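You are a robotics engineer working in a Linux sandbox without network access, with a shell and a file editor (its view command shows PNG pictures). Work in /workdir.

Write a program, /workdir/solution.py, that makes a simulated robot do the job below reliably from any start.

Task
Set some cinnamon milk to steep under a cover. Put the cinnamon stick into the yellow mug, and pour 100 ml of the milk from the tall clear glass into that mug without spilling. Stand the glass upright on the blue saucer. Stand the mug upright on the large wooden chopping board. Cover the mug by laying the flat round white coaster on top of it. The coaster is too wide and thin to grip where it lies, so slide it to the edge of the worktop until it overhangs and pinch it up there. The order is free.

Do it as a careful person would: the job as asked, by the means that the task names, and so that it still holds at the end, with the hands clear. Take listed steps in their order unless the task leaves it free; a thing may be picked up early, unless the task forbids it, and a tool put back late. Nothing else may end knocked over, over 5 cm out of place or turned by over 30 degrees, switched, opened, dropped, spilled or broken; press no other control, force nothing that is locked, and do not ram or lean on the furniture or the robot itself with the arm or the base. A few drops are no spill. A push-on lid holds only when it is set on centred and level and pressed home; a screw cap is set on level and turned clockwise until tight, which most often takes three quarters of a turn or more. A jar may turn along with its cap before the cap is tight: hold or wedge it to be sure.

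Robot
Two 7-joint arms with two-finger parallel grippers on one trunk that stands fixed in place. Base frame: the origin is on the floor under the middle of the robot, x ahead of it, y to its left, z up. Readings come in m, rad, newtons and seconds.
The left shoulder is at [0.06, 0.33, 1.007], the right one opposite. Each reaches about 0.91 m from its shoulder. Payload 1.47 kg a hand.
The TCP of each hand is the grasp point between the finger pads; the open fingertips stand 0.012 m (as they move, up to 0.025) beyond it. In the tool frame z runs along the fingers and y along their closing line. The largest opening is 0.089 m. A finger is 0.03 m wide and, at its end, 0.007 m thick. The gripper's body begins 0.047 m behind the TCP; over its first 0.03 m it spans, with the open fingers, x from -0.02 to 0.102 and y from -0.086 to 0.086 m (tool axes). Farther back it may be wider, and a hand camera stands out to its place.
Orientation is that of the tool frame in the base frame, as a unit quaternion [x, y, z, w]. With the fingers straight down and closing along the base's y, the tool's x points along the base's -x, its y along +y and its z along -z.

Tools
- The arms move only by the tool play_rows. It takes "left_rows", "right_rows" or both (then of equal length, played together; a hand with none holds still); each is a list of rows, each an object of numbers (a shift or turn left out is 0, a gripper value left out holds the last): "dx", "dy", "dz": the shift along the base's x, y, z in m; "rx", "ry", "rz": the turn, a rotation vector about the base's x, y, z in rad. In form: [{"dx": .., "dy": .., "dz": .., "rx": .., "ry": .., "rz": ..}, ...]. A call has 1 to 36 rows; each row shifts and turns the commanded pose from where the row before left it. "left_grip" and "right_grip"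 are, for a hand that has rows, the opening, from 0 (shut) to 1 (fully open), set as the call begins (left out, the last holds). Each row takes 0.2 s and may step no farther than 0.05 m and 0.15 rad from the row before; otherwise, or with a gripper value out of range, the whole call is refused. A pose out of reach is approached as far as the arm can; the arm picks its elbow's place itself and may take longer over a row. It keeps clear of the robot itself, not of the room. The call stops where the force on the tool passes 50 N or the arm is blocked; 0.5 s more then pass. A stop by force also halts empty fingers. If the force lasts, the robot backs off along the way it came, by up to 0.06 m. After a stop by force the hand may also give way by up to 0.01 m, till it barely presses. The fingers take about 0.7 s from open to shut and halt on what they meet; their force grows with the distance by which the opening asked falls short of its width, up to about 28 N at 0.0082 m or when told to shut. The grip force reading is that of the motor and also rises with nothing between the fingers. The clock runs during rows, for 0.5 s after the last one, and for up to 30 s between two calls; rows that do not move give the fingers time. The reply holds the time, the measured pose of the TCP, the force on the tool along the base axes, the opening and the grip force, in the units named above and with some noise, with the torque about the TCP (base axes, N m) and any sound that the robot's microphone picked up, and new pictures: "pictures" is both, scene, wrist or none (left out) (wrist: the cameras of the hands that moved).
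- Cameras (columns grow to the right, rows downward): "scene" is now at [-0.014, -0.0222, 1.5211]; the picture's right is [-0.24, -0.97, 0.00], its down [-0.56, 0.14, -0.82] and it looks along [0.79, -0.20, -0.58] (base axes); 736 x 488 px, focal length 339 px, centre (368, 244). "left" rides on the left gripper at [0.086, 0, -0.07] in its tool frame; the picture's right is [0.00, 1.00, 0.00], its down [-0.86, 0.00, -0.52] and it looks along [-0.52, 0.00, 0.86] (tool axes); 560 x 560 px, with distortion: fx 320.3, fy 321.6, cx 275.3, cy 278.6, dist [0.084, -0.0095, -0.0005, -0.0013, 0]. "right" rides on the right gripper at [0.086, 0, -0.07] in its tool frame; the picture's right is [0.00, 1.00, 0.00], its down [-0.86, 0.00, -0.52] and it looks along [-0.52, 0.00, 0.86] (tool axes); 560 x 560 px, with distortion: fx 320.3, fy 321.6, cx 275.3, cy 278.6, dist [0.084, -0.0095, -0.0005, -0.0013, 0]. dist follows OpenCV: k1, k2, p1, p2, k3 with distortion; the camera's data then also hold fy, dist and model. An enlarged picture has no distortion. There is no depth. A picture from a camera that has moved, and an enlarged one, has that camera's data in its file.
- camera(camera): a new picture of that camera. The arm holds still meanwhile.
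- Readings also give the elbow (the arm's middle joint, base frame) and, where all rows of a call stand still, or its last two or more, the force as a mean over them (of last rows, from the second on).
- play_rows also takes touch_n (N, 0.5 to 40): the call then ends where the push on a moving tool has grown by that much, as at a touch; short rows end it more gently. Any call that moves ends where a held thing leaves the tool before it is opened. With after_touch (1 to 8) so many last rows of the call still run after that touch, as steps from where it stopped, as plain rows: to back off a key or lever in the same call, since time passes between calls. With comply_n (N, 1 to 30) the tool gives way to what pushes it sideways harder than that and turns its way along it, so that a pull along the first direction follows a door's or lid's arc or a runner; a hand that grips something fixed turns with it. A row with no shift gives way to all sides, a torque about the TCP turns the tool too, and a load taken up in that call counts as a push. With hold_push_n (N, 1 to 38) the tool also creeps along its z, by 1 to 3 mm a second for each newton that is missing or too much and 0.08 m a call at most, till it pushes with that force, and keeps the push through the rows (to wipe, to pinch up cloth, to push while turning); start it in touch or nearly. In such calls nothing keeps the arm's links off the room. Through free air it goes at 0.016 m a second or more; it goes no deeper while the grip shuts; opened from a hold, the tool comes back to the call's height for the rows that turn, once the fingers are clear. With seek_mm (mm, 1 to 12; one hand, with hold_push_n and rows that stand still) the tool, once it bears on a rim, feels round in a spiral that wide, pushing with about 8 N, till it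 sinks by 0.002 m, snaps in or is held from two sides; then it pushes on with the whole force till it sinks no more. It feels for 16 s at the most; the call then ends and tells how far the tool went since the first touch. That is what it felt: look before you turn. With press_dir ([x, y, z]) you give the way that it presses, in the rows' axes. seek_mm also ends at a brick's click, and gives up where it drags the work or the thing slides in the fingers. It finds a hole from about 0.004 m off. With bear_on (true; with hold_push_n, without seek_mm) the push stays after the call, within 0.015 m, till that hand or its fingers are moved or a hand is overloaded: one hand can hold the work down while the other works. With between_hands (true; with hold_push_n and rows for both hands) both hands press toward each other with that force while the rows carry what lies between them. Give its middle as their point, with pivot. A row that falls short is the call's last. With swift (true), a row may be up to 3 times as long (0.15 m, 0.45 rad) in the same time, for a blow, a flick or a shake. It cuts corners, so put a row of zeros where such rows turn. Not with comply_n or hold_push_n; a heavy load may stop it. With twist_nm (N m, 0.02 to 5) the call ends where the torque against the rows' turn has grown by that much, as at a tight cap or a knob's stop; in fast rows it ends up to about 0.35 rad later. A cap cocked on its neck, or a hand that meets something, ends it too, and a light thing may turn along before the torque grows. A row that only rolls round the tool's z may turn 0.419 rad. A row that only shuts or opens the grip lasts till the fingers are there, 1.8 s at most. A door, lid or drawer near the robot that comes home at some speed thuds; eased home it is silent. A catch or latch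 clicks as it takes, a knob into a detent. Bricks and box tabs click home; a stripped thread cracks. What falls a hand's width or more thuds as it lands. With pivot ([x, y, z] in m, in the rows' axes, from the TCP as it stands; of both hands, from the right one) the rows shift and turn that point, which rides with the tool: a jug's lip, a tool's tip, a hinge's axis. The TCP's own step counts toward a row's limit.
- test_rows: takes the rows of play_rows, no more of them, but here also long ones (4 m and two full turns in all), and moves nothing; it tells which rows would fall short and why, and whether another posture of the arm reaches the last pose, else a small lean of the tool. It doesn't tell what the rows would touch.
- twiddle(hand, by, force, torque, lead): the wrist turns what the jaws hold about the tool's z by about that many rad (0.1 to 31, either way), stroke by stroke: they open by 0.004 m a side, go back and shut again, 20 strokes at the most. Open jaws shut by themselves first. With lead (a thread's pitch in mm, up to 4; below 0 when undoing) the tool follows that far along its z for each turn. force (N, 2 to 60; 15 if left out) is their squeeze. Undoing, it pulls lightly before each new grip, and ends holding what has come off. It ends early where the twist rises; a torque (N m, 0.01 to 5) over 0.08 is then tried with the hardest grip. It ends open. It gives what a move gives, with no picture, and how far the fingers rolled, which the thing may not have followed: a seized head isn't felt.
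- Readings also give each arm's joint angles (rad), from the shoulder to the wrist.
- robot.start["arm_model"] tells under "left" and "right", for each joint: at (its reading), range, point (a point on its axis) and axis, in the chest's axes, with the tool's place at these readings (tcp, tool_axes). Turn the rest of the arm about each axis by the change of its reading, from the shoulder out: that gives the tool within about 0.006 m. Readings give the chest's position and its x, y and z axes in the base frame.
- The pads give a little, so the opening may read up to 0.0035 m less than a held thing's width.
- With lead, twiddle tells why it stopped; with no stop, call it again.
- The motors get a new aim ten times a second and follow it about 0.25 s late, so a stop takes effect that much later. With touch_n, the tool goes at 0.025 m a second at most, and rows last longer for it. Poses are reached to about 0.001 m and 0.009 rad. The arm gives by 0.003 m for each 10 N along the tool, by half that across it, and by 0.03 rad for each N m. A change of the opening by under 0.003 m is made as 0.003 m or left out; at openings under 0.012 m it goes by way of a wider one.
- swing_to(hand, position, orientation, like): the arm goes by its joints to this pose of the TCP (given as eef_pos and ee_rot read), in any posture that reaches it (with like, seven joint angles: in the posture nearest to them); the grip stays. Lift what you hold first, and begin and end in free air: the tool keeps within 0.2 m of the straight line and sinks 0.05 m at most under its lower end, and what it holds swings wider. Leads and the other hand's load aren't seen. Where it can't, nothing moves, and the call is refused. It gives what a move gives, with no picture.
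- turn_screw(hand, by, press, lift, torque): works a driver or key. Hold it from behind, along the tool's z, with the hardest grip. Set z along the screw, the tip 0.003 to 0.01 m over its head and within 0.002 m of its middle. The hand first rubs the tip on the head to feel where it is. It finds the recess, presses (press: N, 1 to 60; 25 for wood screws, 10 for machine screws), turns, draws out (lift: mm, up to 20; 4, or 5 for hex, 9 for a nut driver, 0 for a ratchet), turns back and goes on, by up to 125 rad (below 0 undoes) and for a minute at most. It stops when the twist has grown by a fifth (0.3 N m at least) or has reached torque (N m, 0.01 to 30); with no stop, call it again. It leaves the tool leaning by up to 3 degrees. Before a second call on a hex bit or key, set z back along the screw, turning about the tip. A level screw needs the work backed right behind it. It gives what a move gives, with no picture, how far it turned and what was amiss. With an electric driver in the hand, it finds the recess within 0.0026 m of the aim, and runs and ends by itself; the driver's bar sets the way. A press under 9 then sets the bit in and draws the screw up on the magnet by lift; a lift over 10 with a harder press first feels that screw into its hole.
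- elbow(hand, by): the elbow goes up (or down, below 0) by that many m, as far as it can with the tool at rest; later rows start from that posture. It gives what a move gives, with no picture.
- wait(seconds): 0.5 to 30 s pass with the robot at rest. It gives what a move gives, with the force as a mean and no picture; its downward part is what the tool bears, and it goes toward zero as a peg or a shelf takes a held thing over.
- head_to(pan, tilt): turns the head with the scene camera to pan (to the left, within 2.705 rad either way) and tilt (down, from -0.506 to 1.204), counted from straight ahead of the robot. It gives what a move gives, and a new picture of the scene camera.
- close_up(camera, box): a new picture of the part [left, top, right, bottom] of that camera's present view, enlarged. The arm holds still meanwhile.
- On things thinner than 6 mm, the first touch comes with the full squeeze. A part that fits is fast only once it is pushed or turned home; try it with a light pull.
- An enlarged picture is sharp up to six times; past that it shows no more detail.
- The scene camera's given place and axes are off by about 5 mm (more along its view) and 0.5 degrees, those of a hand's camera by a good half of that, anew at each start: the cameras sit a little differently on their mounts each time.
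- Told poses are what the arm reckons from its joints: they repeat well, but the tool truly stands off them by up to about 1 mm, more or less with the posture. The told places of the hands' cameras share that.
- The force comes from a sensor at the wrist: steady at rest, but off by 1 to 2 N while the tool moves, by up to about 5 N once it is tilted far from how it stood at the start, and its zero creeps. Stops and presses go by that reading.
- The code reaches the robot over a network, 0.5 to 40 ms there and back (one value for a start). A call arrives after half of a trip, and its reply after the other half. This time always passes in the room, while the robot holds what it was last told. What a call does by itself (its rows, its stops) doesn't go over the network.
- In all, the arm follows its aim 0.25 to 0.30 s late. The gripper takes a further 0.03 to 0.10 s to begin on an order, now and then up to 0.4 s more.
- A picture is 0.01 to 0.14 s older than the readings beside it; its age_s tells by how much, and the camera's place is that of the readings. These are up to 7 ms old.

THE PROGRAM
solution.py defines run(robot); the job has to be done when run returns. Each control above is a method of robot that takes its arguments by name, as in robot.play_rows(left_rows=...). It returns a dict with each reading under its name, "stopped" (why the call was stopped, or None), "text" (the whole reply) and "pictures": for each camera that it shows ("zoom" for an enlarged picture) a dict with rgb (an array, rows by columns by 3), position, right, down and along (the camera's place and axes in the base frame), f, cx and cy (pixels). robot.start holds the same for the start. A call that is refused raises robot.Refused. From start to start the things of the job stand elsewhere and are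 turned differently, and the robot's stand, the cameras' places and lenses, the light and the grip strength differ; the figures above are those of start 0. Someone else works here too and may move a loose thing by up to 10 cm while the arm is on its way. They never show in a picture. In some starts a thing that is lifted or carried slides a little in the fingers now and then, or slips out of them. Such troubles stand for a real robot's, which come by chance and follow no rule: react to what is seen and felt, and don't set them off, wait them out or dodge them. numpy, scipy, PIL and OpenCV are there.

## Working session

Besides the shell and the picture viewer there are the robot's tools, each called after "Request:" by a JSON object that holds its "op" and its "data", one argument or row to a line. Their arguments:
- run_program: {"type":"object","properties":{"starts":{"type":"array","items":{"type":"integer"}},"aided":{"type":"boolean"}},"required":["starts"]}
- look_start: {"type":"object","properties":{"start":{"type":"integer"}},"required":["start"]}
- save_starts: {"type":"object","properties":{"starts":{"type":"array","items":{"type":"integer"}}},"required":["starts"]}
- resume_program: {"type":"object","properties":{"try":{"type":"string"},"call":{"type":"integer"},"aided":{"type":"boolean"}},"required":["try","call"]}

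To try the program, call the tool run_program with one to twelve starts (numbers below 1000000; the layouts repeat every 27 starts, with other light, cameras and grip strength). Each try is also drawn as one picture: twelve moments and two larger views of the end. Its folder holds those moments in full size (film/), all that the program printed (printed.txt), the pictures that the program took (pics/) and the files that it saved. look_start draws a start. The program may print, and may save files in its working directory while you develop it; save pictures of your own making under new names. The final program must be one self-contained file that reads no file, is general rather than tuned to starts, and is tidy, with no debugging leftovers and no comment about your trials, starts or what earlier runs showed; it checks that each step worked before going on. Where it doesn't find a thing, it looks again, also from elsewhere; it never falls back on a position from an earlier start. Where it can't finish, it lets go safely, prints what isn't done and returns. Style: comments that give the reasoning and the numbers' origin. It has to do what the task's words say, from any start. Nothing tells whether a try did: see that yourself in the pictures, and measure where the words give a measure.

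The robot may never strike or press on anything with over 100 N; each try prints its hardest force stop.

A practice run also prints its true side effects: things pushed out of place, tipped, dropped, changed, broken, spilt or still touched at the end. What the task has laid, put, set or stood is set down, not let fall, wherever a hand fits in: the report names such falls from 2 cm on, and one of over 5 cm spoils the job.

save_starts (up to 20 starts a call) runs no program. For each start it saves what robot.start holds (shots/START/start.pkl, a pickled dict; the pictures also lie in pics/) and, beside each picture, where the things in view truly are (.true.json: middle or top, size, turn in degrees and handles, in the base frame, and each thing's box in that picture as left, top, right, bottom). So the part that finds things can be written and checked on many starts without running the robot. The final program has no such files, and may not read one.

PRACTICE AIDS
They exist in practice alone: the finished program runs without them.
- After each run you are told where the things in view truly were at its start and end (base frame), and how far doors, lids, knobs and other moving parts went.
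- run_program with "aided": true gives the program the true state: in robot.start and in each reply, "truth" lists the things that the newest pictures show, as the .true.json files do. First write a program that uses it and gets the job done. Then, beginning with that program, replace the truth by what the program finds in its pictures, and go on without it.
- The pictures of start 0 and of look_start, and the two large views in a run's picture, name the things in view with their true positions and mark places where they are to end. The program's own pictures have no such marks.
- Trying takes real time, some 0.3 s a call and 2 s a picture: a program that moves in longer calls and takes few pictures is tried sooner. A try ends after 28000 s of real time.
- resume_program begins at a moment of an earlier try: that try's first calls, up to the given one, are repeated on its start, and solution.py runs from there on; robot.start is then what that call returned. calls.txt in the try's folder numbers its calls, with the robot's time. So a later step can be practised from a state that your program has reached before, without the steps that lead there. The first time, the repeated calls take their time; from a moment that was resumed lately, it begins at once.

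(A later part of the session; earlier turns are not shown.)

```bash
cd /workdir; cat src/a_head.py; sed -n 1,330p src/d_moves.py
```

```text
"""Cinnamon milk, set to steep under a cover.

The mug goes onto the board first, while it is empty. Then the stick goes in, 100 ml of milk are
poured, the glass is stood on the saucer, and the coaster is slid to the edge, pinched and laid on.

The head camera finds the things to about a centimetre, a hand camera again just before each is
used. Moves are chosen by a search over grips and arm postures against a model of the worktop.
Lengths are in m, angles in rad, volumes in ml, and places in the base frame.
"""
from collections import namedtuple
from functools import partial

import cv2
import numpy as np
from scipy.optimize import least_squares
from scipy.spatial.transform import Rotation

DEG = np.pi / 180
UP = np.array([0.0, 0.0, 1.0])
HANDS = ("left", "right")
DOSE = 100.0
UNSEEN = 2.0        # the gauge overrates a pour by so much; it misses the drops on the glass's wall

# The sizes of the kitchen's things: their known outer sizes, and details from enlarged pictures.
TOP, TOP_THICKNESS, TOP_WIDTH = 0.91, 0.028, 1.18       # the worktop
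TOP_TINT = np.array([1.0, 0.965, 0.92])                 # its colour: a slightly warm white
BOARD_SIZE, BOARD_HEIGHT = (0.45, 0.32), 0.018
MUG_HEIGHT, MUG_RADIUS, MUG_INNER, MUG_FLOOR = 0.092, 0.041, 0.0355, 0.006
HANDLE_REACH, HANDLE_LOW, HANDLE_HIGH = 0.076, 0.012, 0.081
HANDLE_LINE = ((0.050, 0.074), (0.060, 0.074), (0.068, 0.068), (0.070, 0.056), (0.069, 0.044),
               (0.065, 0.033), (0.058, 0.025), (0.049, 0.020))     # its middle, as (reach, height)
GLASS_HEIGHT, GLASS_FOOT_RADIUS, GLASS_RADIUS = 0.140, 0.027, 0.032
GLASS_FLOOR, GLASS_BORE = 0.010, (0.025, 0.030)    # inner radius at the floor and at the rim
GLASS_SOLE, GLASS_LIP = 0.0255, 0.0285          # radii of the lines that its foot and rim show
SAUCER_RADIUS, SAUCER_HEIGHT, SAUCER_WELL = 0.065, 0.018, 0.005
COASTER_RADIUS, COASTER_HEIGHT = 0.066, 0.007
STICK_LENGTH, STICK_WIDTH, STICK_HEIGHT = 0.080, 0.012, 0.010

HEAD = np.array([0.0, 0.0, 1.51])               # about where the head's camera is
OPEN = 0.089                                    # the jaws' widest opening


class Trouble(Exception):
    """A step did not go as planned; it may be tried again after a fresh look."""


class NoWay(Trouble):
    """Neither arm can begin a step as things stand; nothing has been moved."""


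# ---------------------------------------------------------------------------------------------
# The scene, and the ways in which each stage of the job can be done
# ---------------------------------------------------------------------------------------------

# "foot" is the middle of a thing's underside; "yaw" points along the stick or to the handle.
Thing = namedtuple("Thing", "foot yaw")

# A held thing's foot and axes in the tool frame, and its outline as spheres in its own axes.
Grip = namedtuple("Grip", "foot frame outline")

# Where a hand's swings begin and end: they may sink 0.05, and the glass is 0.14 tall.
HIGH = TOP + 0.25

# Side grips, as (pitch of the fingers, height of the TCP, how far it stops short of the axis, cost).
# Each is as low as the palm, 0.047 behind the TCP, allows: the more of a vessel stands above the
# pads, the further it can slide before it is lost, and the flatter the fingers, the more does.
SIDE_GRIPS = {"mug": ((12 * DEG, 0.048, 0.007, 0.0), (20 * DEG, 0.055, 0.008, 1.0),
                      (30 * DEG, 0.060, 0.008, 1.6), (45 * DEG, 0.070, 0.005, 3.2),
                      (62 * DEG, 0.066, 0.005, 3.2)),
              "glass": ((20 * DEG, 0.070, 0.005, 0.0), (26 * DEG, 0.075, 0.007, 0.3))}
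WIDTHS = {"mug": 0.080, "glass": 0.059, "stick": STICK_WIDTH, "coaster": COASTER_HEIGHT}
STAND_OFF = 0.085       # from here the open fingertips are 0.03 clear of the mug
CARRY = 0.035           # vessels are carried low, just over the board and saucer, in case they slip

STICK_OPENING = 0.036   # leaves 0.012 to either side of the stick
STICK_END = 0.014       # the stick is held this far from its end, so that the rest can hang down
FINGER_HALF = 0.015     # half the width of a finger

OVERHANG_DEPTH = 0.024  # the coaster's middle stays this far on the worktop: 0.042 overhangs
PINCH_OPENING = 0.04
PINCH_RADIUS = MUG_RADIUS + 0.005   # the lower fingertip has to stay outside the mug's rim

MOST_TILT = 88 * DEG    # the glass is all but empty there


def fan(middle, reach, step):
    """Angles to both sides of a middle one, each with a small cost for its distance from it."""
    count = int(round(reach / step))
    return [(middle + k * step, 0.15 * (k * step) ** 2) for k in range(-count, count + 1)]


def outline(name, yaw=0.0):
    """A thing's outline as spheres about its foot; yaw turns the mug's handle."""
    if name == "mug":
        handle = [heading(yaw) * (HANDLE_REACH - 0.012) + UP * z for z in (0.025, 0.047, 0.069)]
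        return np.vstack([spheres(circle(MUG_RADIUS, 0, 10), 0), spheres(handle, 0.012),
                          spheres(UP * MUG_HEIGHT / 2, MUG_RADIUS),
                          spheres(circle(MUG_RADIUS, MUG_HEIGHT, 10), 0)])
    if name == "glass":
        return np.vstack([spheres(circle(GLASS_FOOT_RADIUS, 0, 8), 0),
                          spheres(np.outer((0.03, 0.055, 0.08, 0.108), UP), (0.028, 0.029, 0.030, 0.031)),
                          spheres(circle(GLASS_RADIUS, GLASS_HEIGHT, 8), 0)])
    if name == "coaster":
        return spheres(circle(COASTER_RADIUS, 0, 14), 0)
    return spheres([(x, 0, STICK_HEIGHT / 2) for x in (-0.035, 0, 0.035)], STICK_HEIGHT / 2)


def grip_on(foot, axes, shape, place, frame):
    """The grip of a tool at (place, frame) on a thing at (foot, axes)."""
    return Grip((foot - place) @ frame, frame.T @ axes, shape)


def slip(before, after):
    """How far a held thing has slid and turned between two grips."""
    return np.linalg.norm([after.foot - before.foot, turn_between(before.frame, after.frame)], axis=1)


def carrying(grip, foot, axes, width, touch=()):
    """The leg that brings a held thing to a foot and axes."""
    frame = axes @ grip.frame.T
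    load = spheres(grip.outline[:, :3] @ grip.frame.T + grip.foot, grip.outline[:, 3])
    return Leg(foot - frame @ grip.foot, frame, width, load, touch)


class Scene:
    """What is known of the worktop and the things on it."""

    def __init__(self, facing, edge):
        self.facing, self.edge = facing, edge       # the front edge: its inward bearing and distance
        self.inward, self.leftward = heading(facing), heading(facing + np.pi / 2)
        self.middle = 0.0           # where along that edge the worktop's middle is, to about 0.05
        self.things = {}
        self.missing = set()        # things that were searched for in vain; they stay as obstacles
        self.spiced = False         # whether the stick is in the mug
        self.filled = None          # the milk that the glass held at first
        self.milk = None            # and what it holds now

    def knows(self, *names):
        return all(name in self.things and name not in self.missing for name in names)

    def spice(self):
        self.spiced = True
        self.things.pop("stick", None)

    def owed(self):
        """The milk that has yet to go into the mug."""
        return DOSE - max(self.filled - self.milk - UNSEEN, 0.0)

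    def poured(self):
        """A pour is true to about 4 ml, so 5 ml short is not topped up; an empty glass gives no more."""
        return self.filled is not None and (self.owed() < 5 or self.milk < 10)

    def covered(self):
        return "coaster" in self.things and self.things["coaster"].foot[2] > TOP + MUG_HEIGHT / 2

    def depth(self, point):
        """How far a point lies behind the front edge."""
        return float(np.dot(point, self.inward)) - self.edge

    def spot(self, along, depth):
        """The point of the worktop at a place along its edge and a depth behind it."""
        return self.leftward * along + self.inward * (self.edge + depth) + UP * TOP

    def within_ends(self, points, margin):
        return np.abs(points @ self.leftward - self.middle) < TOP_WIDTH / 2 - margin

    def on_board(self, points, margin):
        """Whether points lie over the board, at least a margin from its edges."""
        if "board" not in self.things:
            return np.zeros(points.shape[:-1], bool)
        foot, yaw = self.things["board"]
        offsets = np.abs((points - foot) @ turn(UP * yaw))[..., :2]
        return np.all(offsets < np.array(BOARD_SIZE) / 2 - margin, axis=-1)

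    def ground(self, name, points):
        """The heights at which a thing rests if its middle is over these points."""
        heights = TOP + BOARD_HEIGHT * (self.on_board(points, 0.0) & (name != "board"))
        for upper, lower, reach, rise in (("coaster", "mug", MUG_RADIUS, MUG_HEIGHT),
                                          ("glass", "saucer", 0.03, SAUCER_WELL)):
            if name == upper and lower in self.things:
                foot = self.things[lower].foot
                heights = np.where(flat(points - foot) < reach, foot[2] + rise, heights)
        return heights

    def free_spots(self, name, around):
        """The nearest level, free places for a vessel, 0.04 apart, as (foot, cost)."""
        radius = MUG_RADIUS if name == "mug" else GLASS_RADIUS
        points = around + np.vstack([circle(reach, 0, 24) for reach in np.arange(0, 0.3, 0.01)])
        on_board = self.on_board(points, radius)
        points[:, 2] = TOP + BOARD_HEIGHT * on_board
        level = on_board | self.within_ends(points, 0.12) & ~self.on_board(points, -radius - 0.01)
        others = [prism for other, prism in self.obstacles().items()
                  if other in self.things and other not in (name, "board")]
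        free = gaps(others, points[:, None], radius + 0.015).min((1, 2)) > 0
        spots = []
        for point in points[level & free]:
            if self.depth(point) > 0.06 and all(flat(point - spot) > 0.04 for spot in spots):
                spots.append(point)
        return [(spot, 10 * flat(spot - around)) for spot in spots[:12]]

    def slab(self, near, far, high):
        middle = self.inward * (self.edge + (near + far) / 2)
        return Prism(middle[0], middle[1], self.facing, (far - near) / 2, 2.0, 0.0, 0.0, high)

    def obstacles(self):
        # Whatever stands behind the job's things is kept clear of as one block, and so is the
        # far side of the aisle, which is 0.97 wide.
        behind = max([0.3] + [self.depth(thing.foot) for name, thing in self.things.items()
                              if name != "board"]) + 0.09
        found = {"worktop": self.slab(0.0, 2.0, TOP), "behind": self.slab(behind, 2.0, TOP + 0.12),
                 "aisle": self.slab(-2.0, -0.9, 2.5)}
        for name, (foot, yaw) in self.things.items():
            x, y, z = foot
            if name == "board":
                found[name] = Prism(x, y, yaw, BOARD_SIZE[0] / 2, BOARD_SIZE[1] / 2, 0, z, z + BOARD_HEIGHT)
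            elif name == "stick":
                found[name] = Prism(x, y, yaw, STICK_LENGTH / 2, STICK_WIDTH / 2, 0, z, z + STICK_HEIGHT)
            else:
                radius, height = {"mug": (MUG_RADIUS, MUG_HEIGHT), "glass": (GLASS_RADIUS, GLASS_HEIGHT),
                                  "saucer": (SAUCER_RADIUS, SAUCER_HEIGHT),
                                  "coaster": (COASTER_RADIUS, COASTER_HEIGHT)}[name]
                found[name] = post(foot, radius, z, z + height)
            if name == "mug":
                x, y, _ = foot + heading(yaw) * (HANDLE_REACH - 0.02)
                found["handle"] = Prism(x, y, yaw, 0.013, 0.0, 0.007, z + HANDLE_LOW, z + HANDLE_HIGH)
        return found


class Moves:
    """Stages for the planner. Each lists its options, given the hand and the choices so far."""

    def __init__(self, scene, arms):
        self.scene, self.arms = scene, arms

    def outward(self, hand, point):
        """The bearing from a shoulder to a point, along which the arm reaches best."""
        return bearing(point - self.arms[hand].shoulder)

    def overhead(self, hand, place, frame, width, **extras):
        """The leg to high over a place, drawn in to where the wrist is at most 0.58 from the shoulder."""
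        wrist = at_height(place, HIGH) - 0.25 * frame[:, 2] - self.arms[hand].shoulder
        excess = max(0.0, flat(wrist) - np.sqrt(0.58 ** 2 - wrist[2] ** 2))
        drawn_in = at_height(place, HIGH) - heading(bearing(wrist)) * min(excess, 0.2)
        return Leg(drawn_in, frame, width, **extras)

    def afresh(self, failed, stage, hand, choice):
        """A stage's options; those within 20 degrees of an orientation that has failed are less liked."""
        def repeats(frame):
            return sum(np.linalg.norm(turn_between(other, frame)) < 20 * DEG for other in failed)

        return [option._replace(cost=option.cost + 0.4 * repeats(option.legs[-1].frame))
                for option in stage(hand, choice)]

    def look_out(self, point, hand, choice):
        """High over the worktop, where the camera looks steeply at a point or as near to it as can be."""
        options = []
        for aside in (0.0, 0.12, -0.12, 0.3, -0.3, 0.5, -0.5):
            aim = at_height(point, HIGH + 0.02) + self.scene.leftward * aside
            for azimuth, cost in fan(self.outward(hand, aim), 30 * DEG, 30 * DEG):
                leg = Leg(aim - heading(azimuth) * 0.17, tool_frame(azimuth, 35 * DEG), OPEN)
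                options.append(Option([leg], cost + 10 * abs(aside), {}))
        return options

    def routes(self, start, end):
        """Ways for a held thing's foot, as (three waypoints, cost): low, round either side, or over."""
        low, middle = max(TOP + CARRY, end[2] + 0.017), (start + end) / 2
        if flat(end - start) < 0.025:
            z = max(start[2], end[2] + 0.017)
            return [([at_height(point, z) for point in (start, middle, end)], 0.0)]
        # The way round the front stays over the worktop, so that what slips does not go to the floor.
        front = middle - self.scene.inward * np.clip(self.scene.depth(middle) - 0.05, 0.0, 0.13)
        rear, routes = middle + 0.09 * self.scene.inward, []
        for via, z, cost in ((middle, low, 0.0), (front, low, 0.25), (rear, low, 0.3),
                             (middle, TOP + GLASS_HEIGHT + 0.03, 1.2)):
            # Passing over the saucer is less liked, since a vessel that slid lower would take it along.
            if "saucer" in self.scene.things:
                spans = flat(np.linspace((start, via), (via, end), 20) - self.scene.things["saucer"].foot)
                cost += 0.5 * (spans.min() < SAUCER_RADIUS + MUG_RADIUS)
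            routes.append(([at_height(point, z) for point in (start, via, end)], cost))
        return routes

    def carry(self, name, choice, waypoints, azimuth):
        """Legs that take the held thing, upright, through waypoints and round to an azimuth."""
        gone = (("all", name),) + ((("all", "handle"),) if name == "mug" else ())
        swept = (azimuth - choice["azimuth"] + np.pi) % (2 * np.pi) - np.pi
        lifting = gone + (("load", "worktop"), ("load", "board"), ("load", "saucer"))
        return [carrying(choice["grip"], point, turn(UP * (choice["azimuth"] + share * swept)),
                         choice["width"], touch)
                for point, share, touch in zip(waypoints, (0, 0.5, 1), (lifting, gone, gone))]

    # ----- the mug and the glass -----

    def side_pose(self, name, choice):
        """The tool's pose when it grips a vessel."""
        place = (self.scene.things[name].foot + UP * choice["height"]
                 - heading(choice["azimuth"]) * choice["short"])
        return place, tool_frame(choice["azimuth"], choice["pitch"])

    def reach_vessel(self, name, hand, choice):
        """From high up to a place before the vessel from which the hand's camera sees all of it."""
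        options = []
        for azimuth, cost in fan(self.outward(hand, self.scene.things[name].foot), 75 * DEG, 15 * DEG):
            for pitch, height, short, grip_cost in SIDE_GRIPS[name]:
                settled = {"azimuth": azimuth, "pitch": pitch, "height": height, "short": short}
                place, frame = self.side_pose(name, settled)
                near = place - heading(azimuth) * STAND_OFF + UP * 0.04
                options.append(Option([self.overhead(hand, near, frame, OPEN), Leg(near, frame, OPEN)],
                                      cost + grip_cost, settled))
        return options

    def take_vessel(self, name, hand, choice):
        """Level with the grip, then straight in, so that the pads slide along the round wall."""
        foot, yaw = self.scene.things[name]
        azimuth = choice["azimuth"]
        place, frame = self.side_pose(name, choice)
        grip = grip_on(foot, turn(UP * azimuth), outline(name, yaw - azimuth), place, frame)
        legs = [Leg(place - heading(azimuth) * STAND_OFF, frame, OPEN),
                Leg(place, frame, OPEN, touch=(("all", name),))]
        return [Option(legs, 0.0, {"grip": grip, "foot": foot, "width": WIDTHS[name],
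                                   "handle": yaw - azimuth})]

    def put_vessel(self, name, spots, hand, choice):
        """Carry a vessel to one of the spots, given as (foot, cost), and stand it there."""
        options = []
        for spot, spot_cost in spots:
            azimuths = fan(self.outward(hand, spot), 60 * DEG, 20 * DEG) + [(choice["azimuth"], 0.0)]
            for azimuth, cost in azimuths:
                for waypoints, route_cost in self.routes(choice["foot"], spot):
                    legs = self.carry(name, choice, waypoints, azimuth)
                    legs.append(carrying(choice["grip"], spot, turn(UP * azimuth), choice["width"],
                                         legs[0].touch))
                    options.append(Option(legs, spot_cost + cost + route_cost,
                                          {"azimuth": azimuth, "foot": spot, "leg": legs[-1]}))
        return options

    def leave_vessel(self, name, hand, choice):
        """Straight back with open fingers, then up."""
        leg = choice["leg"]
        back = leg.place - heading(choice["azimuth"]) * STAND_OFF
        gone = (("all", name), ("all", "handle")) if name == "mug" else (("all", name),)
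        return [Option([Leg(back, leg.frame, OPEN, touch=gone),
                        self.overhead(hand, back, leg.frame, OPEN, touch=gone)], 0.0, {})]

    def board_spots(self):
        """Places on the board, with the mug's wall at least 0.065 from its edges."""
        foot, yaw = self.scene.things["board"]
        spots = [foot + UP * BOARD_HEIGHT + heading(yaw) * along + heading(yaw + np.pi / 2) * across
                 for along in (-0.10, -0.06, 0.06, 0.10) for across in (-0.05, 0.0, 0.05)]
        # Everything else is brought to the mug, so it should be near the arm that reaches the
        # glass; with its fingers steeply down, as for the stick, an arm works well out to 0.65.
        glass = self.scene.things.get("glass", self.scene.things["mug"]).foot
        shoulder = min((arm.shoulder for arm in self.arms.values()),
                       key=lambda point: flat(point - glass) + 2 * flat(point - foot))
        costs = [8 * max(0.0, flat(spot - shoulder) - 0.65) + 2 * flat(spot - foot) for spot in spots]
        return sorted(zip(spots, costs), key=lambda pair: pair[1])[:3]

    def saucer_spots(self):
        return [(self.scene.things["saucer"].foot + UP * SAUCER_WELL, 0.0)]

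    # ----- pouring -----

    def tipped(self, choice, tilt):
        """The leg that holds the glass at a tilt, with its lip over the mug and its wall off the rim."""
        mug = self.scene.things["mug"].foot
        toward = heading(choice["azimuth"] + choice["slant"])
        slope = tilt + np.arctan2(GLASS_RADIUS - GLASS_FOOT_RADIUS, GLASS_HEIGHT)
        # The wall keeps 0.012 from the rim, more while the glass is still upright. The lip ends
        # 0.008 short of the mug's axis, since the stream leaves it with some speed.
        gap, lip = np.interp(tilt, (0, 30 * DEG), (0.025, 0.012)), -0.008
        rise = min(0.075, (gap + (lip + MUG_RADIUS) * np.cos(slope)) / np.sin(slope))
        if slope < np.pi / 4:
            lip = min(lip, (rise * np.sin(slope) - gap) / np.cos(slope) - MUG_RADIUS)
        axes = turn(np.cross(UP, toward) * tilt) @ turn(UP * choice["azimuth"])
        foot = (mug + toward * lip + UP * (MUG_HEIGHT + rise)
                - axes @ (heading(choice["slant"]) * GLASS_RADIUS + UP * GLASS_HEIGHT))
        return carrying(choice["grip"], foot, axes, choice["width"], (("all", "glass"), ("load", "mug")))

    def bring_glass(self, hand, choice):
        """Carry the glass to the mug's side.
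```

```bash
cd /workdir; sed -n 328,400p src/d_moves.py; cat src/f_body.py; sed -n '/^def seat_in_fingers/,/^def [a-z_]*(/p' src/e3_fit.py
```

```text
    def bring_glass(self, hand, choice):
        """Carry the glass to the mug's side.

        It will be tipped slantwise: straight sideways the palm would bear on the mug's rim, and
        straight ahead the wrist would have to climb high over it.
        """
        options = []
        for azimuth, cost in fan(self.outward(hand, self.scene.things["mug"].foot), 60 * DEG, 20 * DEG):
            for slant, slant_cost in ((45, 0.0), (-45, 0.0), (28, 0.2), (-28, 0.2), (58, 0.2), (-58, 0.2)):
                settled = {**choice, "azimuth": azimuth, "slant": slant * DEG}
                stance = self.tipped(settled, 0.0)
                settled["foot"] = foot = stance.place + stance.frame @ choice["grip"].foot
                for waypoints, route_cost in self.routes(choice["foot"], foot - UP * 0.017):
                    legs = self.carry("glass", choice, waypoints, azimuth)
                    legs.append(stance._replace(touch=legs[-1].touch))
                    options.append(Option(legs, cost + slant_cost + route_cost, settled))
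        return options

    def tip_glass(self, hand, choice):
        """All the way over and back."""
        tilts = (15 * DEG, 30 * DEG, 50 * DEG, 70 * DEG, MOST_TILT, 60 * DEG, 30 * DEG, 0.0)
        return [Option([self.tipped(choice, tilt) for tilt in tilts], 0.0, {})]

    # ----- the stick -----

    def stick_pose(self, choice):
        """The tool's pose with the lowest corner of its pads on the worktop beside the stick."""
        azimuth, pitch = choice["azimuth"], choice["pitch"]
        corner = self.scene.things["stick"].foot - heading(azimuth) * (STICK_LENGTH / 2 - STICK_END)
        place = corner + tool_frame(azimuth, pitch) @ (FINGER_HALF, 0, -fingertip(STICK_WIDTH))
        return place, tool_frame(azimuth, pitch, choice["roll"])

    def reach_stick(self, hand, choice):
        """The fingers slope along the stick, over one of its ends."""
        yaw, options = self.scene.things["stick"].yaw, []
        for azimuth in (yaw, yaw + np.pi):
            for pitch, cost in ((42, 0.0), (52, 0.1), (62, 0.3), (75, 0.6), (87, 0.8)):
                for roll in (0.0, np.pi):
                    settled = {"azimuth": azimuth, "pitch": pitch * DEG, "roll": roll}
                    place, frame = self.stick_pose(settled)
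                    near = place + UP * 0.06 - heading(azimuth) * 0.02
                    options.append(Option([self.overhead(hand, near, frame, STICK_OPENING),
                                           Leg(near, frame, STICK_OPENING)], cost + 0.05 * roll, settled))
        return options

    def take_stick(self, hand, choice):
        foot, yaw = self.scene.things["stick"]
        azimuth = yaw if np.cos(yaw - choice["azimuth"]) > 0 else yaw + np.pi
        place, frame = self.stick_pose({**choice, "azimuth": azimuth})
        grip = grip_on(foot, turn(UP * azimuth), outline("stick"), place, frame)
        touch = (("all", "stick"), ("fingers", "worktop"), ("fingers", "board"), ("load", "worktop"),
                 ("load", "board"))
        lifted = foot + UP * 0.04
        legs = [Leg(place + UP * 0.025, frame, STICK_OPENING),
                Leg(place, frame, STICK_OPENING, touch=touch),
                carrying(grip, lifted, turn(UP * azimuth), STICK_WIDTH, touch)]
        raised = self.overhead(hand, place, frame, STICK_WIDTH, load=legs[-1].load, touch=touch)
        return [Option(legs + [raised], 0.0, {"grip": grip, "azimuth": azimuth})]

    def stick_in_mug(self, choice):
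        """Legs to over the mug and into it, with the hand rolled over so that the stick hangs down."""
        grip, pitch = choice["grip"], choice["drop pitch"]
        frame = tool_frame(choice["drop azimuth"], pitch, choice["roll"] + np.pi)
        axes = frame @ grip.frame
        held = grip.foot + grip.frame @ (STICK_END - STICK_LENGTH / 2, 0, 0)
        # The held end goes 0.02 past the mug's axis and the free end to 0.005 over its floor,
        # unless the fingers' lower edge would then come within 0.007 of the near rim.
        past, rim = 0.02, np.sqrt(MUG_INNER ** 2 - 0.021 ** 2)
        clear = MUG_HEIGHT + (2 * FINGER_HALF + 0.007 - (past + rim) * np.sin(pitch)) / np.cos(pitch)
        height = max(MUG_FLOOR + 0.005 - axes[2, 0] * (STICK_LENGTH - STICK_END), clear)
        point = heading(choice["drop azimuth"]) * past + UP * height
        foot = self.scene.things["mug"].foot + point + frame @ (grip.foot - held)
        # On the way in, the free end starts over the mug's axis, in case the stick has turned.
# ---------------------------------------------------------------------------------------------
# Driving the robot
# ---------------------------------------------------------------------------------------------

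# The most that a row of 0.2 s shifts and turns; the robot allows 0.05 m and 0.15 rad.
BRISK, CAREFUL = (0.04, 0.14), (0.022, 0.08)


class Body:
    """The robot's controls, with its newest readings kept."""

    def __init__(self, robot):
        self.robot, self.readings = robot, robot.start
        self.arms = {hand: Arm(robot.start, hand) for hand in HANDS}
        self.trail = []             # the legs gone through since a thing was last gripped

    def call(self, control, **arguments):
        try:
            reply = getattr(self.robot, control)(**arguments)
        except self.robot.Refused as refusal:
            raise Trouble(f"{control} was refused: {refusal}") from refusal
        if "left_eef_pos" in reply:
            self.readings = reply
        return reply

    def pose(self, hand):
        return (np.array(self.readings[hand + "_eef_pos"]),
                Rotation.from_quat(self.readings[hand + "_ee_rot"]).as_matrix())

    def joints(self, hand):
        return np.array(self.readings[hand + "_joint angles"])

    def width(self, hand):
        return self.readings[hand + "_gripper_width"]

    def play(self, hand, steps, **extras):
        """Play rows of (shift, turn), 36 to a call. Returns why they stopped, or None."""
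        rows = [dict(zip(("dx", "dy", "dz", "rx", "ry", "rz"), map(float, step))) for step in steps]
        for first in range(0, len(rows), 36):
            reply = self.call("play_rows", **{hand + "_rows": rows[first:first + 36]}, **extras)
            if reply["stopped"]:
                return reply["stopped"]
        return None

    def steps_through(self, hand, legs, pace, eased):
        place, frame = self.pose(hand)
        steps = []
        for leg in legs:
            whole = np.r_[leg.place - place, turn_between(frame, leg.frame)]
            size = max(np.linalg.norm(whole[:3]) / pace[0], np.linalg.norm(whole[3:]) / pace[1])
            # An eased leg follows half a cosine, whose top speed is pi / 2 times its mean.
            marks = np.linspace(0, 1, int(size * (np.pi / 2 if eased else 1)) + 2)
            steps += list(np.outer(np.diff((1 - np.cos(np.pi * marks)) / 2 if eased else marks), whole))
            place, frame = leg.place, leg.frame
        return steps

    def move(self, hand, legs, pace=BRISK, eased=True):
        """Go through the legs and make sure of having arrived."""
        # The arm trails its aim by 0.3 s, so a still row lets the last reading catch up.
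        stopped = self.play(hand, self.steps_through(hand, legs, pace, eased) + [np.zeros(6)])
        place, frame = self.pose(hand)
        if stopped:
            raise Trouble(f"the {hand} arm was stopped: {stopped}")
        if (np.linalg.norm(place - legs[-1].place) > 0.01
                or np.linalg.norm(turn_between(frame, legs[-1].frame)) > 3 * DEG):
            raise Trouble(f"the {hand} arm fell short")
        self.trail += legs

    def feel(self, hand, legs, force, step=0.005):
        """Creep through the legs until the force on the tool changes. Returns whether it did."""
        stopped = self.play(hand, self.steps_through(hand, legs, (step, 0.04), False), touch_n=force)
        if stopped and "as much as was asked" not in stopped:
            raise Trouble(f"the {hand} arm was stopped: {stopped}")
        return bool(stopped)

    def shifted(self, hand, shift):
        place, frame = self.pose(hand)
        return Leg(place + shift, frame, self.width(hand))

    def grip(self, hand, opening):
        """Set the jaws and return their width once they have come to rest."""
        self.play(hand, np.zeros((5, 6)), **{hand + "_grip": float(np.clip(opening / OPEN, 0, 1))})
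        return self.width(hand)

    def swing(self, hand, joints, stride=1.4):
        """Go to a posture, in strides short enough that the robot keeps to the line that was checked."""
        start = self.joints(hand)
        for posture in np.linspace(start, joints, int(np.abs(joints - start).max() / stride) + 2)[1:]:
            place, frame, _, _ = self.arms[hand].forward(posture[None])
            try:
                reply = self.call("swing_to", hand=hand, position=place[0].tolist(), like=posture.tolist(),
                                  orientation=Rotation.from_matrix(frame[0]).as_quat().tolist())
            except Trouble:
                # The robot refuses a stride on which the tool would stray far from a straight line.
                if stride < 0.4:
                    raise
                return self.swing(hand, joints, stride / 2)
            if reply["stopped"]:
                raise Trouble(f"the {hand} arm was stopped: {reply['stopped']}")

    def picture(self, camera):
        return self.call("camera", camera=camera)["pictures"][camera]


def seat_in_fingers(view, name, grip):
    """A held vessel's grip as its rim shows it, and how much of the rim fits, up to 1.

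    The view is in the tool's frame. Between flat pads a thing can only shift along them and turn
    about their closing line.
    """
    radius, height = (MUG_INNER, MUG_HEIGHT) if name == "mug" else (GLASS_LIP, GLASS_HEIGHT)
    centre = grip.foot + grip.frame[:, 2] * height
    ring = circle(1.0, 0.0, 80) @ grip.frame.T

    def rim(trials, size=radius):
        tipping = np.swapaxes(turn(trials[..., 3:] * (0, 1, 0)), -1, -2)
        return size * ring @ tipping + centre + trials[..., None, :3]

    # The mug's rim is a yellow line; the glass's mirrors the dark gripper. Neither is 25 px wide.
    if name == "mug":
        channel = np.minimum(np.minimum(view.rgb[..., 0], view.rgb[..., 1]) - view.rgb[..., 2], 70)
    else:
        channel = -view.rgb.mean(-1)
    line = ramp(cv2.morphologyEx(blurred(channel, 1.0), cv2.MORPH_TOPHAT, np.ones((25, 25))), 10, 60)

    def score(trials, pitch):
        pixels = view.project(rim(trials, radius + 0.001))
        blur = max(3.0, 0.4 * pitch * view.focal[0] / 0.09)
        return (view.sample(blurred(line, blur), pixels) * view.shows(pixels)).mean(1)

    # It may sit as it did, or have crept a little, or have slid far with or without turning.
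    starts = [np.zeros(4)]
    for reach, twist, count in ((0.008, 0.08, 11), (0.045, 0, 25), (0.045, 0.45, 11)):
        starts.append(search_grid(score, np.zeros(4), (reach, 0, reach, twist), 4, count)[0])
    # A ring looks the same when it is tipped over past the line of sight, so tilt counts against a fit.
    best, share = max((snap(view, channel, rim, start, 20) for start in starts),
                      key=lambda fit: fit[1] - abs(fit[0][3]))
    tilt = best[3]
    if name == "glass":
        # The rim's facets leave the tilt unsure by 3 degrees; the near edge of the foot settles it.
        tilts = tilt + np.arange(-6, 6, 0.1) * DEG
        sole = circle(GLASS_SOLE, -height, 80)[24:57] @ grip.frame.T
        soles = sole @ np.swapaxes(turn(np.outer(tilts, (0, 1, 0))), 1, 2) + centre + best[:3]
        found, match = best_line(view, soles[:, None], tilts)
        tilt, unsure = (found, 1.5 * DEG) if match > 0.45 else (tilt, 3.5 * DEG)
        tilt *= abs(tilt) > unsure
    frame = turn((0, tilt, 0)) @ grip.frame
    return grip._replace(foot=centre + best[:3] - frame[:, 2] * height, frame=frame), share


def bore(z):
```

```bash
cd /workdir; cat build.py; cat dev/logger.py; cat dev/vis.py; cat dev/summ.sh
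```

```text
import sys,re
mode=sys.argv[1]
R=lambda f:open('/workdir/'+f).read()
parts=[R('src/'+f) for f in('a_head.py','b_geometry.py','c_plan.py','d_moves.py')]
if mode=='aided': parts+=[R('dev/aided_eyes.py')]
else: parts+=[R('src/'+f) for f in('e1_view.py','e2_find.py','e3_fit.py','e4_eyes.py')]
parts+=[R('src/f_body.py'),R('src/g_job.py')]
s=parts[0].rstrip("\n")+"\n\n\n"+'\n\n\n'.join(p.strip('\n') for p in parts[1:])+'\n'
if mode=='final':
    s=''.join(l for l in s.splitlines(True) if not re.match(r'\s*trace\(',l))
else:
    s+='''

np.set_printoptions(precision=4,suppress=True,linewidth=170)
def trace(*a):
    t=" ".join(map(str,[round(float(x),4) if isinstance(x,float) else x for x in a]))
    open("trace.txt","a").write(t+"\\n")
'''
    if mode=='dev': s+=R('dev/logger.py')
    for f in sys.argv[2:]: s+=R(f)
open('/workdir/solution.py','w').write(s)
compile(s,'solution','exec'); print(len(s.splitlines()),'lines')


# ---- development only: log every picture with the program's state, and the truth if aided
import pickle, traceback, time as _time
NAMES={'board':'large chopping board','mug':'yellow mug','glass':'tall glass','saucer':'saucer','coaster':'coaster','stick':'cinnamon stick'}
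_call=Body.call; _job=[]
def _logged(s,control,**kw):
    r=_call(s,control,**kw); _logged.c+=1
    if control in('play_rows','swing_to','wait'):
        h=kw.get('hand') or ('right' if 'right_rows' in kw else 'left' if 'left_rows' in kw else (_job[0].held.hand if _job and _job[0].held else 'left'))
        with open('moves.txt','a') as f: print(_logged.c,r['time_s'],control,h,'/'.join(x.name for x in traceback.extract_stack()[-6:-2]),r[h+'_eef_pos'],r[h+'_joint angles'],r[h+'_force'],r[h+'_gripper_width'],r[h+'_finger_force'],r['stopped'],file=f)
    for cam,p in (r.get('pictures') or {}).items():
        pic=dict(p); pic['rgb']=cv2.imencode('.png',p['rgb'])[1]; j=_job[0] if _job else None
        st=[f.name for f in traceback.extract_stack()]
        rec=dict(tag=[n for n in st if n in('look_round','look_at','seat','gauge','survey','find_worktop')][-1],stack=st[st.index('run')+1:-2],cam=cam,pic=pic,truth=r.get('truth'),time=s.readings['time_s'],
                 poses={h:s.pose(h) for h in HANDS},widths={h:s.width(h) for h in HANDS},joints={h:s.joints(h) for h in HANDS})
        if j: rec.update(prior={n:tuple(t) for n,t in j.scene.things.items()},edge=(j.scene.facing,j.scene.edge),shifts=dict(j.eyes.shifts),doubts=dict(j.eyes.doubts),gains=dict(j.eyes.gains),
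                         name=j.held and j.held.name,grip=j.held and tuple(j.held.choice['grip']))
        with open('looks.pkl','ab') as f: pickle.dump(rec,f)
        _logged.n+=1; trace('PIC',_logged.n,cam,'/'.join(rec['stack'][2:]),'t=%.1f'%rec['time'])
    return r
_logged.n=0; _logged.c=0; Body.call=_logged
def run(robot):
    j=Job(robot); _job.append(j); j.do()
    trace('END',j.body.readings['time_s'],'cpu',_time.process_time(),{n:np.round(t.foot,4).tolist() for n,t in j.scene.things.items()})
import sys,pickle,glob,time,numpy as np
import os
files=['a_head.py','b_geometry.py','c_plan.py','d_moves.py']+sorted(f for f in os.listdir('/workdir/src') if f.startswith('e') and f.endswith('.py'))
for f in files: exec(compile(open('/workdir/src/'+f).read(),'/workdir/src/'+f,'exec'))
np.set_printoptions(precision=4,suppress=True,linewidth=170)
def trace(*a): pass
NAMES={'board':'large chopping board','mug':'yellow mug','glass':'tall glass','saucer':'saucer','coaster':'coaster','stick':'cinnamon stick'}
def true_things(truth):
    out={}
    for t in truth or []:
        for n,k in NAMES.items():
            if t['name']==k:
                y=np.radians(t['yaw'])
                if n=='board': c=at_height(t.get('top',t.get('centre')),TOP)
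                else:
                    c=np.array(t['centre'],float); c[2]-=t['size'][2]/2
                    if n=='mug': c-=0.0175*heading(y)
                out[n]=Thing(c,y)
    return out
def looks(pattern,tags=None,name=None):
    for f in sorted(glob.glob('/workdir/runs/'+pattern+'/looks.pkl')):
        with open(f,'rb') as h:
            i=0
            while True:
                try: r=pickle.load(h)
                except EOFError: break
                i+=1
                if (tags and r['tag'] not in tags) or (name and r.get('name')!=name): continue
                r['pic']['rgb']=cv2.imdecode(r['pic']['rgb'],1); r['run']=f.split('/')[-2]; r['id']=r['run'].replace('_start','_')+':%d'%i; r['T']=true_things(r['truth'])
                yield r
def sheet(ims,cols,H,out='/workdir/v/a.png',labels=None):
    o=[]
    for i,im in enumerate(ims):
        im=np.clip(im,0,255).astype(np.uint8)
        if im.ndim==2: im=np.dstack([im]*3)
        s=H/im.shape[0]; im=np.ascontiguousarray(cv2.resize(im,(int(im.shape[1]*s),H),interpolation=cv2.INTER_AREA if s<1 else cv2.INTER_CUBIC)[...,::-1])
        if labels: cv2.putText(im,str(labels[i]),(3,12),0,0.4,(0,0,0),3);cv2.putText(im,str(labels[i]),(3,12),0,0.4,(0,255,255),1)
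        o.append(im)
    rows=[np.hstack(o[i:i+cols]) for i in range(0,len(o),cols)]; W=max(r.shape[1] for r in rows)
    cv2.imwrite(out,np.vstack([np.pad(r,((0,0),(0,W-r.shape[1]),(0,0))) for r in rows]))
L=pickle.load(open('/workdir/dev/layouts.pkl','rb'))
def true_scene(s):
    T=true_things(L[s%27].values()); b=T['board']; sc=Scene(b.yaw,b.foot@heading(b.yaw)-0.25); sc.middle=b.foot@sc.leftward+0.41; return sc,T
#!/bin/bash
# summary of runs: troubles, doses
for d in /workdir/runs/$1_start*; do echo "$(basename $d): $(grep -c . $d/calls.txt) calls | $(cat $d/printed.txt | tr '\n' ' ' | cut -c1-400)"; done
```

```bash
cd /workdir; cp solution.py dev/solution_053_final.py; rm -rf dev/src_053; cp -r src dev/src_053; python build.py dev
```

```text
2489 lines
```

Request:
{"op": "run_program", "data": {
  "starts": [1053,1051],
  "aided": true
}}

```text
start 1053: the program ran to its end; ended at 448 s after 215 calls; force stops 0; side effects: none; picture: runs/054_start1053/film.png
truly, at the start (base frame, m): cinnamon stick middle [0.726, -0.132, 0.915], turned 39.0 degrees; yellow mug middle [0.73, -0.339, 0.956], turned 99.0 degrees; tall glass middle [0.78, 0.113, 0.98], turned 17.0 degrees; saucer middle [0.555, 0.144, 0.919], turned -108.0 degrees; large chopping board top [0.715, -0.585, 0.928], turned 0.0 degrees; coaster middle [0.536, -0.153, 0.913], turned 73.0 degrees
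truly, at the end (base frame, m): yellow mug middle [0.652, -0.567, 0.974], turned 94.0 degrees; tall glass middle [0.549, 0.141, 0.986], turned 34.0 degrees; saucer middle [0.555, 0.144, 0.919], turned -107.0 degrees; large chopping board top [0.715, -0.585, 0.928], turned 0.0 degrees; coaster middle [0.653, -0.583, 1.024], turned 38.0 degrees
truly, parts that move: island top drawer slides from 0 (shut) to 430 (open) mm: 0 at the start, 0 to 0 on the way, 0 at the end
Done: 105 ml of milk steep under the coaster.

start 1051: the program ran to its end; ended at 313 s after 182 calls; force stops 0; side effects: none; picture: runs/054_start1051/film.png
truly, at the start (base frame, m): cinnamon stick middle [0.609, 0.313, 0.915], turned 140.0 degrees; yellow mug middle [0.779, 0.2, 0.956], turned 0.0 degrees; tall glass middle [0.718, 0.375, 0.98], turned -118.0 degrees; saucer middle [0.642, 0.522, 0.919], turned 117.0 degrees; large chopping board top [0.715, -0.085, 0.928], turned 0.0 degrees; coaster middle [0.545, 0.197, 0.913], turned 90.0 degrees
truly, at the end (base frame, m): cinnamon stick middle [0.609, 0.313, 0.915], turned 140.0 degrees; yellow mug middle [0.726, 0.126, 0.956], turned 8.0 degrees; tall glass middle [0.639, 0.525, 0.986], turned -118.0 degrees; saucer middle [0.642, 0.522, 0.919], turned 117.0 degrees; large chopping board top [0.715, -0.085, 0.928], turned 0.0 degrees; coaster middle [0.545, 0.197, 0.913], turned 90.0 degrees
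truly, parts that move: island top drawer slides from 0 (shut) to 430 (open) mm: 0 at the start, 0 to 0 on the way, 0 at the end
Trouble: the mug has slipped out of the fingers.
Not done: the mug is not on the board; the milk is not poured; the stick is not in the mug; the mug is not covered.
```

```bash
cd /workdir/runs/054_start1051; grep -v "^  sight\|^shift\|^  edge" trace.txt | cut -c1-220 | tail -90; grep -n "seat\|convey" ../054_start1053/trace.txt | grep -v PIC | cut -c1-160
```

```text
PIC 21 zoom survey/survey t=109.5
PIC 22 scene survey/survey/head_views t=110.9
PIC 23 zoom survey/survey t=110.9
PIC 24 scene survey/survey/head_views t=112.4
PIC 25 zoom survey/survey t=112.4
PIC 26 scene survey/survey/head_views t=113.9
PIC 27 zoom survey/survey t=113.9
middle 0.355
gains (950, array([0.9683, 1.    , 0.9946]))
PIC 28 scene survey/survey t=122.0
begin right 0.1025 [-0.5744 -0.5935  0.7885  2.2276  0.9777  0.508  -0.691 ] 1
PIC 29 right survey/look_out/look_round/hand_views t=125.7
begin left 0.0867 [-0.877  -0.6719  0.7498  2.2457 -0.2762  0.6813  0.9213] 1
PIC 30 left survey/look_out/look_round/hand_views t=134.9
begin left 0.08 [-0.2922 -0.1843  0.7486  1.93   -0.7924  0.7872  1.2464] 1
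PIC 31 left survey/look_out/look_round/hand_views t=141.1
begin left 0.0663 [ 0.09   -0.6902  0.3568  2.3502 -0.6505  0.9085  1.1985] 1
PIC 32 left survey/look_out/look_round/hand_views t=146.4
begin left 0.0455 [ 0.714  -1.2425 -0.5447  2.5256 -1.1923  1.0652  0.8325] 1
PIC 33 left survey/look_out/look_round/hand_views t=151.3
begin left 0.0871 [ 1.3557 -1.1161 -1.2202  1.7922 -0.8791  0.8282 -0.1916] 1
PIC 34 left survey/look_out/look_round/hand_views t=156.2
begin left 0.0563 [ 1.2549 -1.2838 -0.5101  2.5496 -1.1708  1.0972  0.827 ] 1
PIC 35 left survey/look_out/look_round/hand_views t=160.7
begin left 0.0302 [ 1.545  -0.7199 -1.069   2.0692 -1.2645  0.6981  0.8219] 1
PIC 36 left survey/look_out/look_round/hand_views t=165.1
begin left 0.0442 [ 0.6134 -0.9178 -0.9126  2.2054 -1.3563  0.8659  0.8693] 1
PIC 37 left survey/look_out/look_round/hand_views t=170.0
begin left 0.1044 [-0.2107  0.3539 -0.0882  1.3464 -0.8283  0.8574  1.1599] 1
PIC 38 left survey/look_out/look_round/hand_views t=174.3
begin right 0.0637 [-0.195  -0.9258  0.4857  2.4998  0.9005  0.6528 -0.6469] 1
PIC 39 right survey/look_out/look_round/hand_views t=180.5
begin right 0.0906 [-0.0747  0.0783  0.1211  1.6918  0.9163  0.8518 -1.274 ] 1
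PIC 40 right survey/look_out/look_round/hand_views t=186.0
STEP glass_to_saucer 186.0
begin left 1.1142 [-0.4964 -0.1358  0.1556  2.0656  1.4598  0.7562 -1.7328] 1
PIC 41 left advance/glass_to_saucer/pick_vessel/reach/look_round/hand_views t=194.7
PIC 42 left advance/glass_to_saucer/pick_vessel/reach/find/look_at/hand_views t=197.8
PIC 43 left advance/glass_to_saucer/pick_vessel/gauge/gauge/hand_views t=197.8
gauge 148.5363 0.6104
grip glass 0.0595 19.8
PIC 44 left advance/glass_to_saucer/pick_vessel/regard/seat/hand_views t=206.9
  seat glass 0.6875 [ 0.0033 -0.0004 -0.0006] 0.0
PIC 45 left advance/glass_to_saucer/pick_vessel/secure/regard/seat/hand_views t=208.5
  seat glass 0.71 [-0. -0. -0.] 0.0
convey glass False 212.3 [-0.2, -2.5, -2.8] 20.4
PIC 46 left advance/glass_to_saucer/deliver/convey/secure/regard/seat/hand_views t=213.8
  seat glass 0.7276 [-0. -0. -0.] 0.0
convey glass False 219.7 [-0.1, -2.5, -2.7] 19.5
PIC 47 left advance/glass_to_saucer/deliver/convey/secure/regard/seat/hand_views t=219.7
  seat glass 0.6828 [ 0. -0.  0.] 0.0
PIC 48 left advance/glass_to_saucer/deliver/moved/look_at/hand_views t=219.7
stood glass [ 0.0003 -0.0005  0.001 ] [-0.5, -2.3, -1.9]
PIC 49 left advance/glass_to_saucer/deliver/stand/leave/find/look_at/hand_views t=229.3
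PIC 50 left advance/glass_to_saucer/deliver/stand/leave/gauge/gauge/hand_views t=229.3
gauge 146.6836 0.7796
PIC 51 scene survey/survey/head_views t=237.4
PIC 52 zoom survey/survey t=237.4
PIC 53 scene survey/survey/head_views t=238.8
PIC 54 zoom survey/survey t=238.8
PIC 55 scene survey/survey/head_views t=240.3
PIC 56 zoom survey/survey t=240.3
PIC 57 scene survey/survey/head_views t=241.8
PIC 58 zoom survey/survey t=241.8
middle 0.355
gains (950, array([0.9683, 1.    , 0.9946]))
PIC 59 scene survey/survey t=249.0
begin left 0.1025 [-0.5056  0.1254  0.8233  1.6879  0.809   0.7951 -1.2197] 1
PIC 60 left survey/look_out/look_round/hand_views t=253.6
begin left 0.076 [-0.9353 -0.4389  0.1022  2.1813  1.0067  1.0468 -1.4088] 1
PIC 61 left survey/look_out/look_round/hand_views t=260.2
begin left 0.0624 [-0.7728 -0.1479  0.5484  1.9025  1.0408  0.9505 -1.3743] 1
PIC 62 left survey/look_out/look_round/hand_views t=264.9
begin left 0.0641 [-1.0504 -0.5997  0.1012  2.2898  1.0161  1.1803 -1.4422] 1
PIC 63 left survey/look_out/look_round/hand_views t=268.6
begin left 0.0579 [-1.6296 -0.6768  1.1079  2.04    1.235   0.663  -0.8064] 1
PIC 64 left survey/look_out/look_round/hand_views t=273.0
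begin left 0.0809 [-0.888  -0.6807  0.3134  2.2948  1.1577  1.4013 -1.5331] 1
PIC 65 left survey/look_out/look_round/hand_views t=277.0
begin right 0.0596 [-0.2014  0.5317  1.0874  1.4604 -0.9018  0.5282  0.53  ] 1
PIC 66 right survey/look_out/look_round/hand_views t=285.6
begin left 0.0625 [-1.8835 -0.7984  0.8883  2.2155  1.2393  0.7293 -0.8278] 1
PIC 67 left survey/look_out/look_round/hand_views t=293.1
begin left 0.0958 [-0.8849  0.3542  0.0881  1.346   0.8281  0.8575 -1.1599] 1
PIC 68 left survey/look_out/look_round/hand_views t=297.2
begin right 0.062 [-0.195  -0.9258  0.4857  2.4998  0.9005  0.6528 -0.6469] 1
PIC 69 right survey/look_out/look_round/hand_views t=304.2
begin right 0.0906 [-0.0747  0.0783  0.1211  1.6918  0.9163  0.8518 -1.274 ] 1
PIC 70 right survey/look_out/look_round/hand_views t=308.8
END 312.6 cpu 65.6482 {'board': [0.7191, -0.0847, 0.91], 'saucer': [0.6389, 0.5244, 0.91], 'mug': [0.7596, 0.1999, 0.91], 'glass': [0.6378, 0.5239, 0.915], 'coaster': [0.5458, 0.1972, 0.91], 'stick': [0.6087, 0.3117, 0.9
113:  seat mug 1.0 [ 0.0021 -0.0003 -0.0017] -0.7076
115:  seat mug 1.0 [ 0. -0. -0.] -0.0037
116:convey mug False 123.8 [2.1, 1.0, -2.6] 27.7
118:  seat mug 1.0 [-0.0004  0.0001 -0.0009] -0.6333
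150:  seat glass 0.6686 [ 0.0022 -0.0006 -0.0008] 0.0
152:  seat glass 0.6625 [ 0.0001 -0.      0.0002] 0.0
153:convey glass False 230.1 [2.7, 1.5, -3.8] 25.7
155:  seat glass 0.5952 [ 0.0005 -0.0005 -0.0007] 0.0
159:  seat glass 0.5673 [ 0.0016 -0.0006  0.0001] 0.0
165:  seat glass 0.5772 [ 0.0064 -0.0005  0.0001] 1.945
167:  seat glass 0.4683 [-0.0001  0.0001 -0.0001] 0.0
168:convey glass False 285.2 [1.2, 0.7, -1.5] 23.5
170:  seat glass 0.475 [-0.      0.0001 -0.0002] 0.0
171:convey glass False 292.6 [1.4, 0.5, -1.5] 22.7
173:  seat glass 0.6125 [ 0.0001 -0.0002  0.0004] 0.0
```

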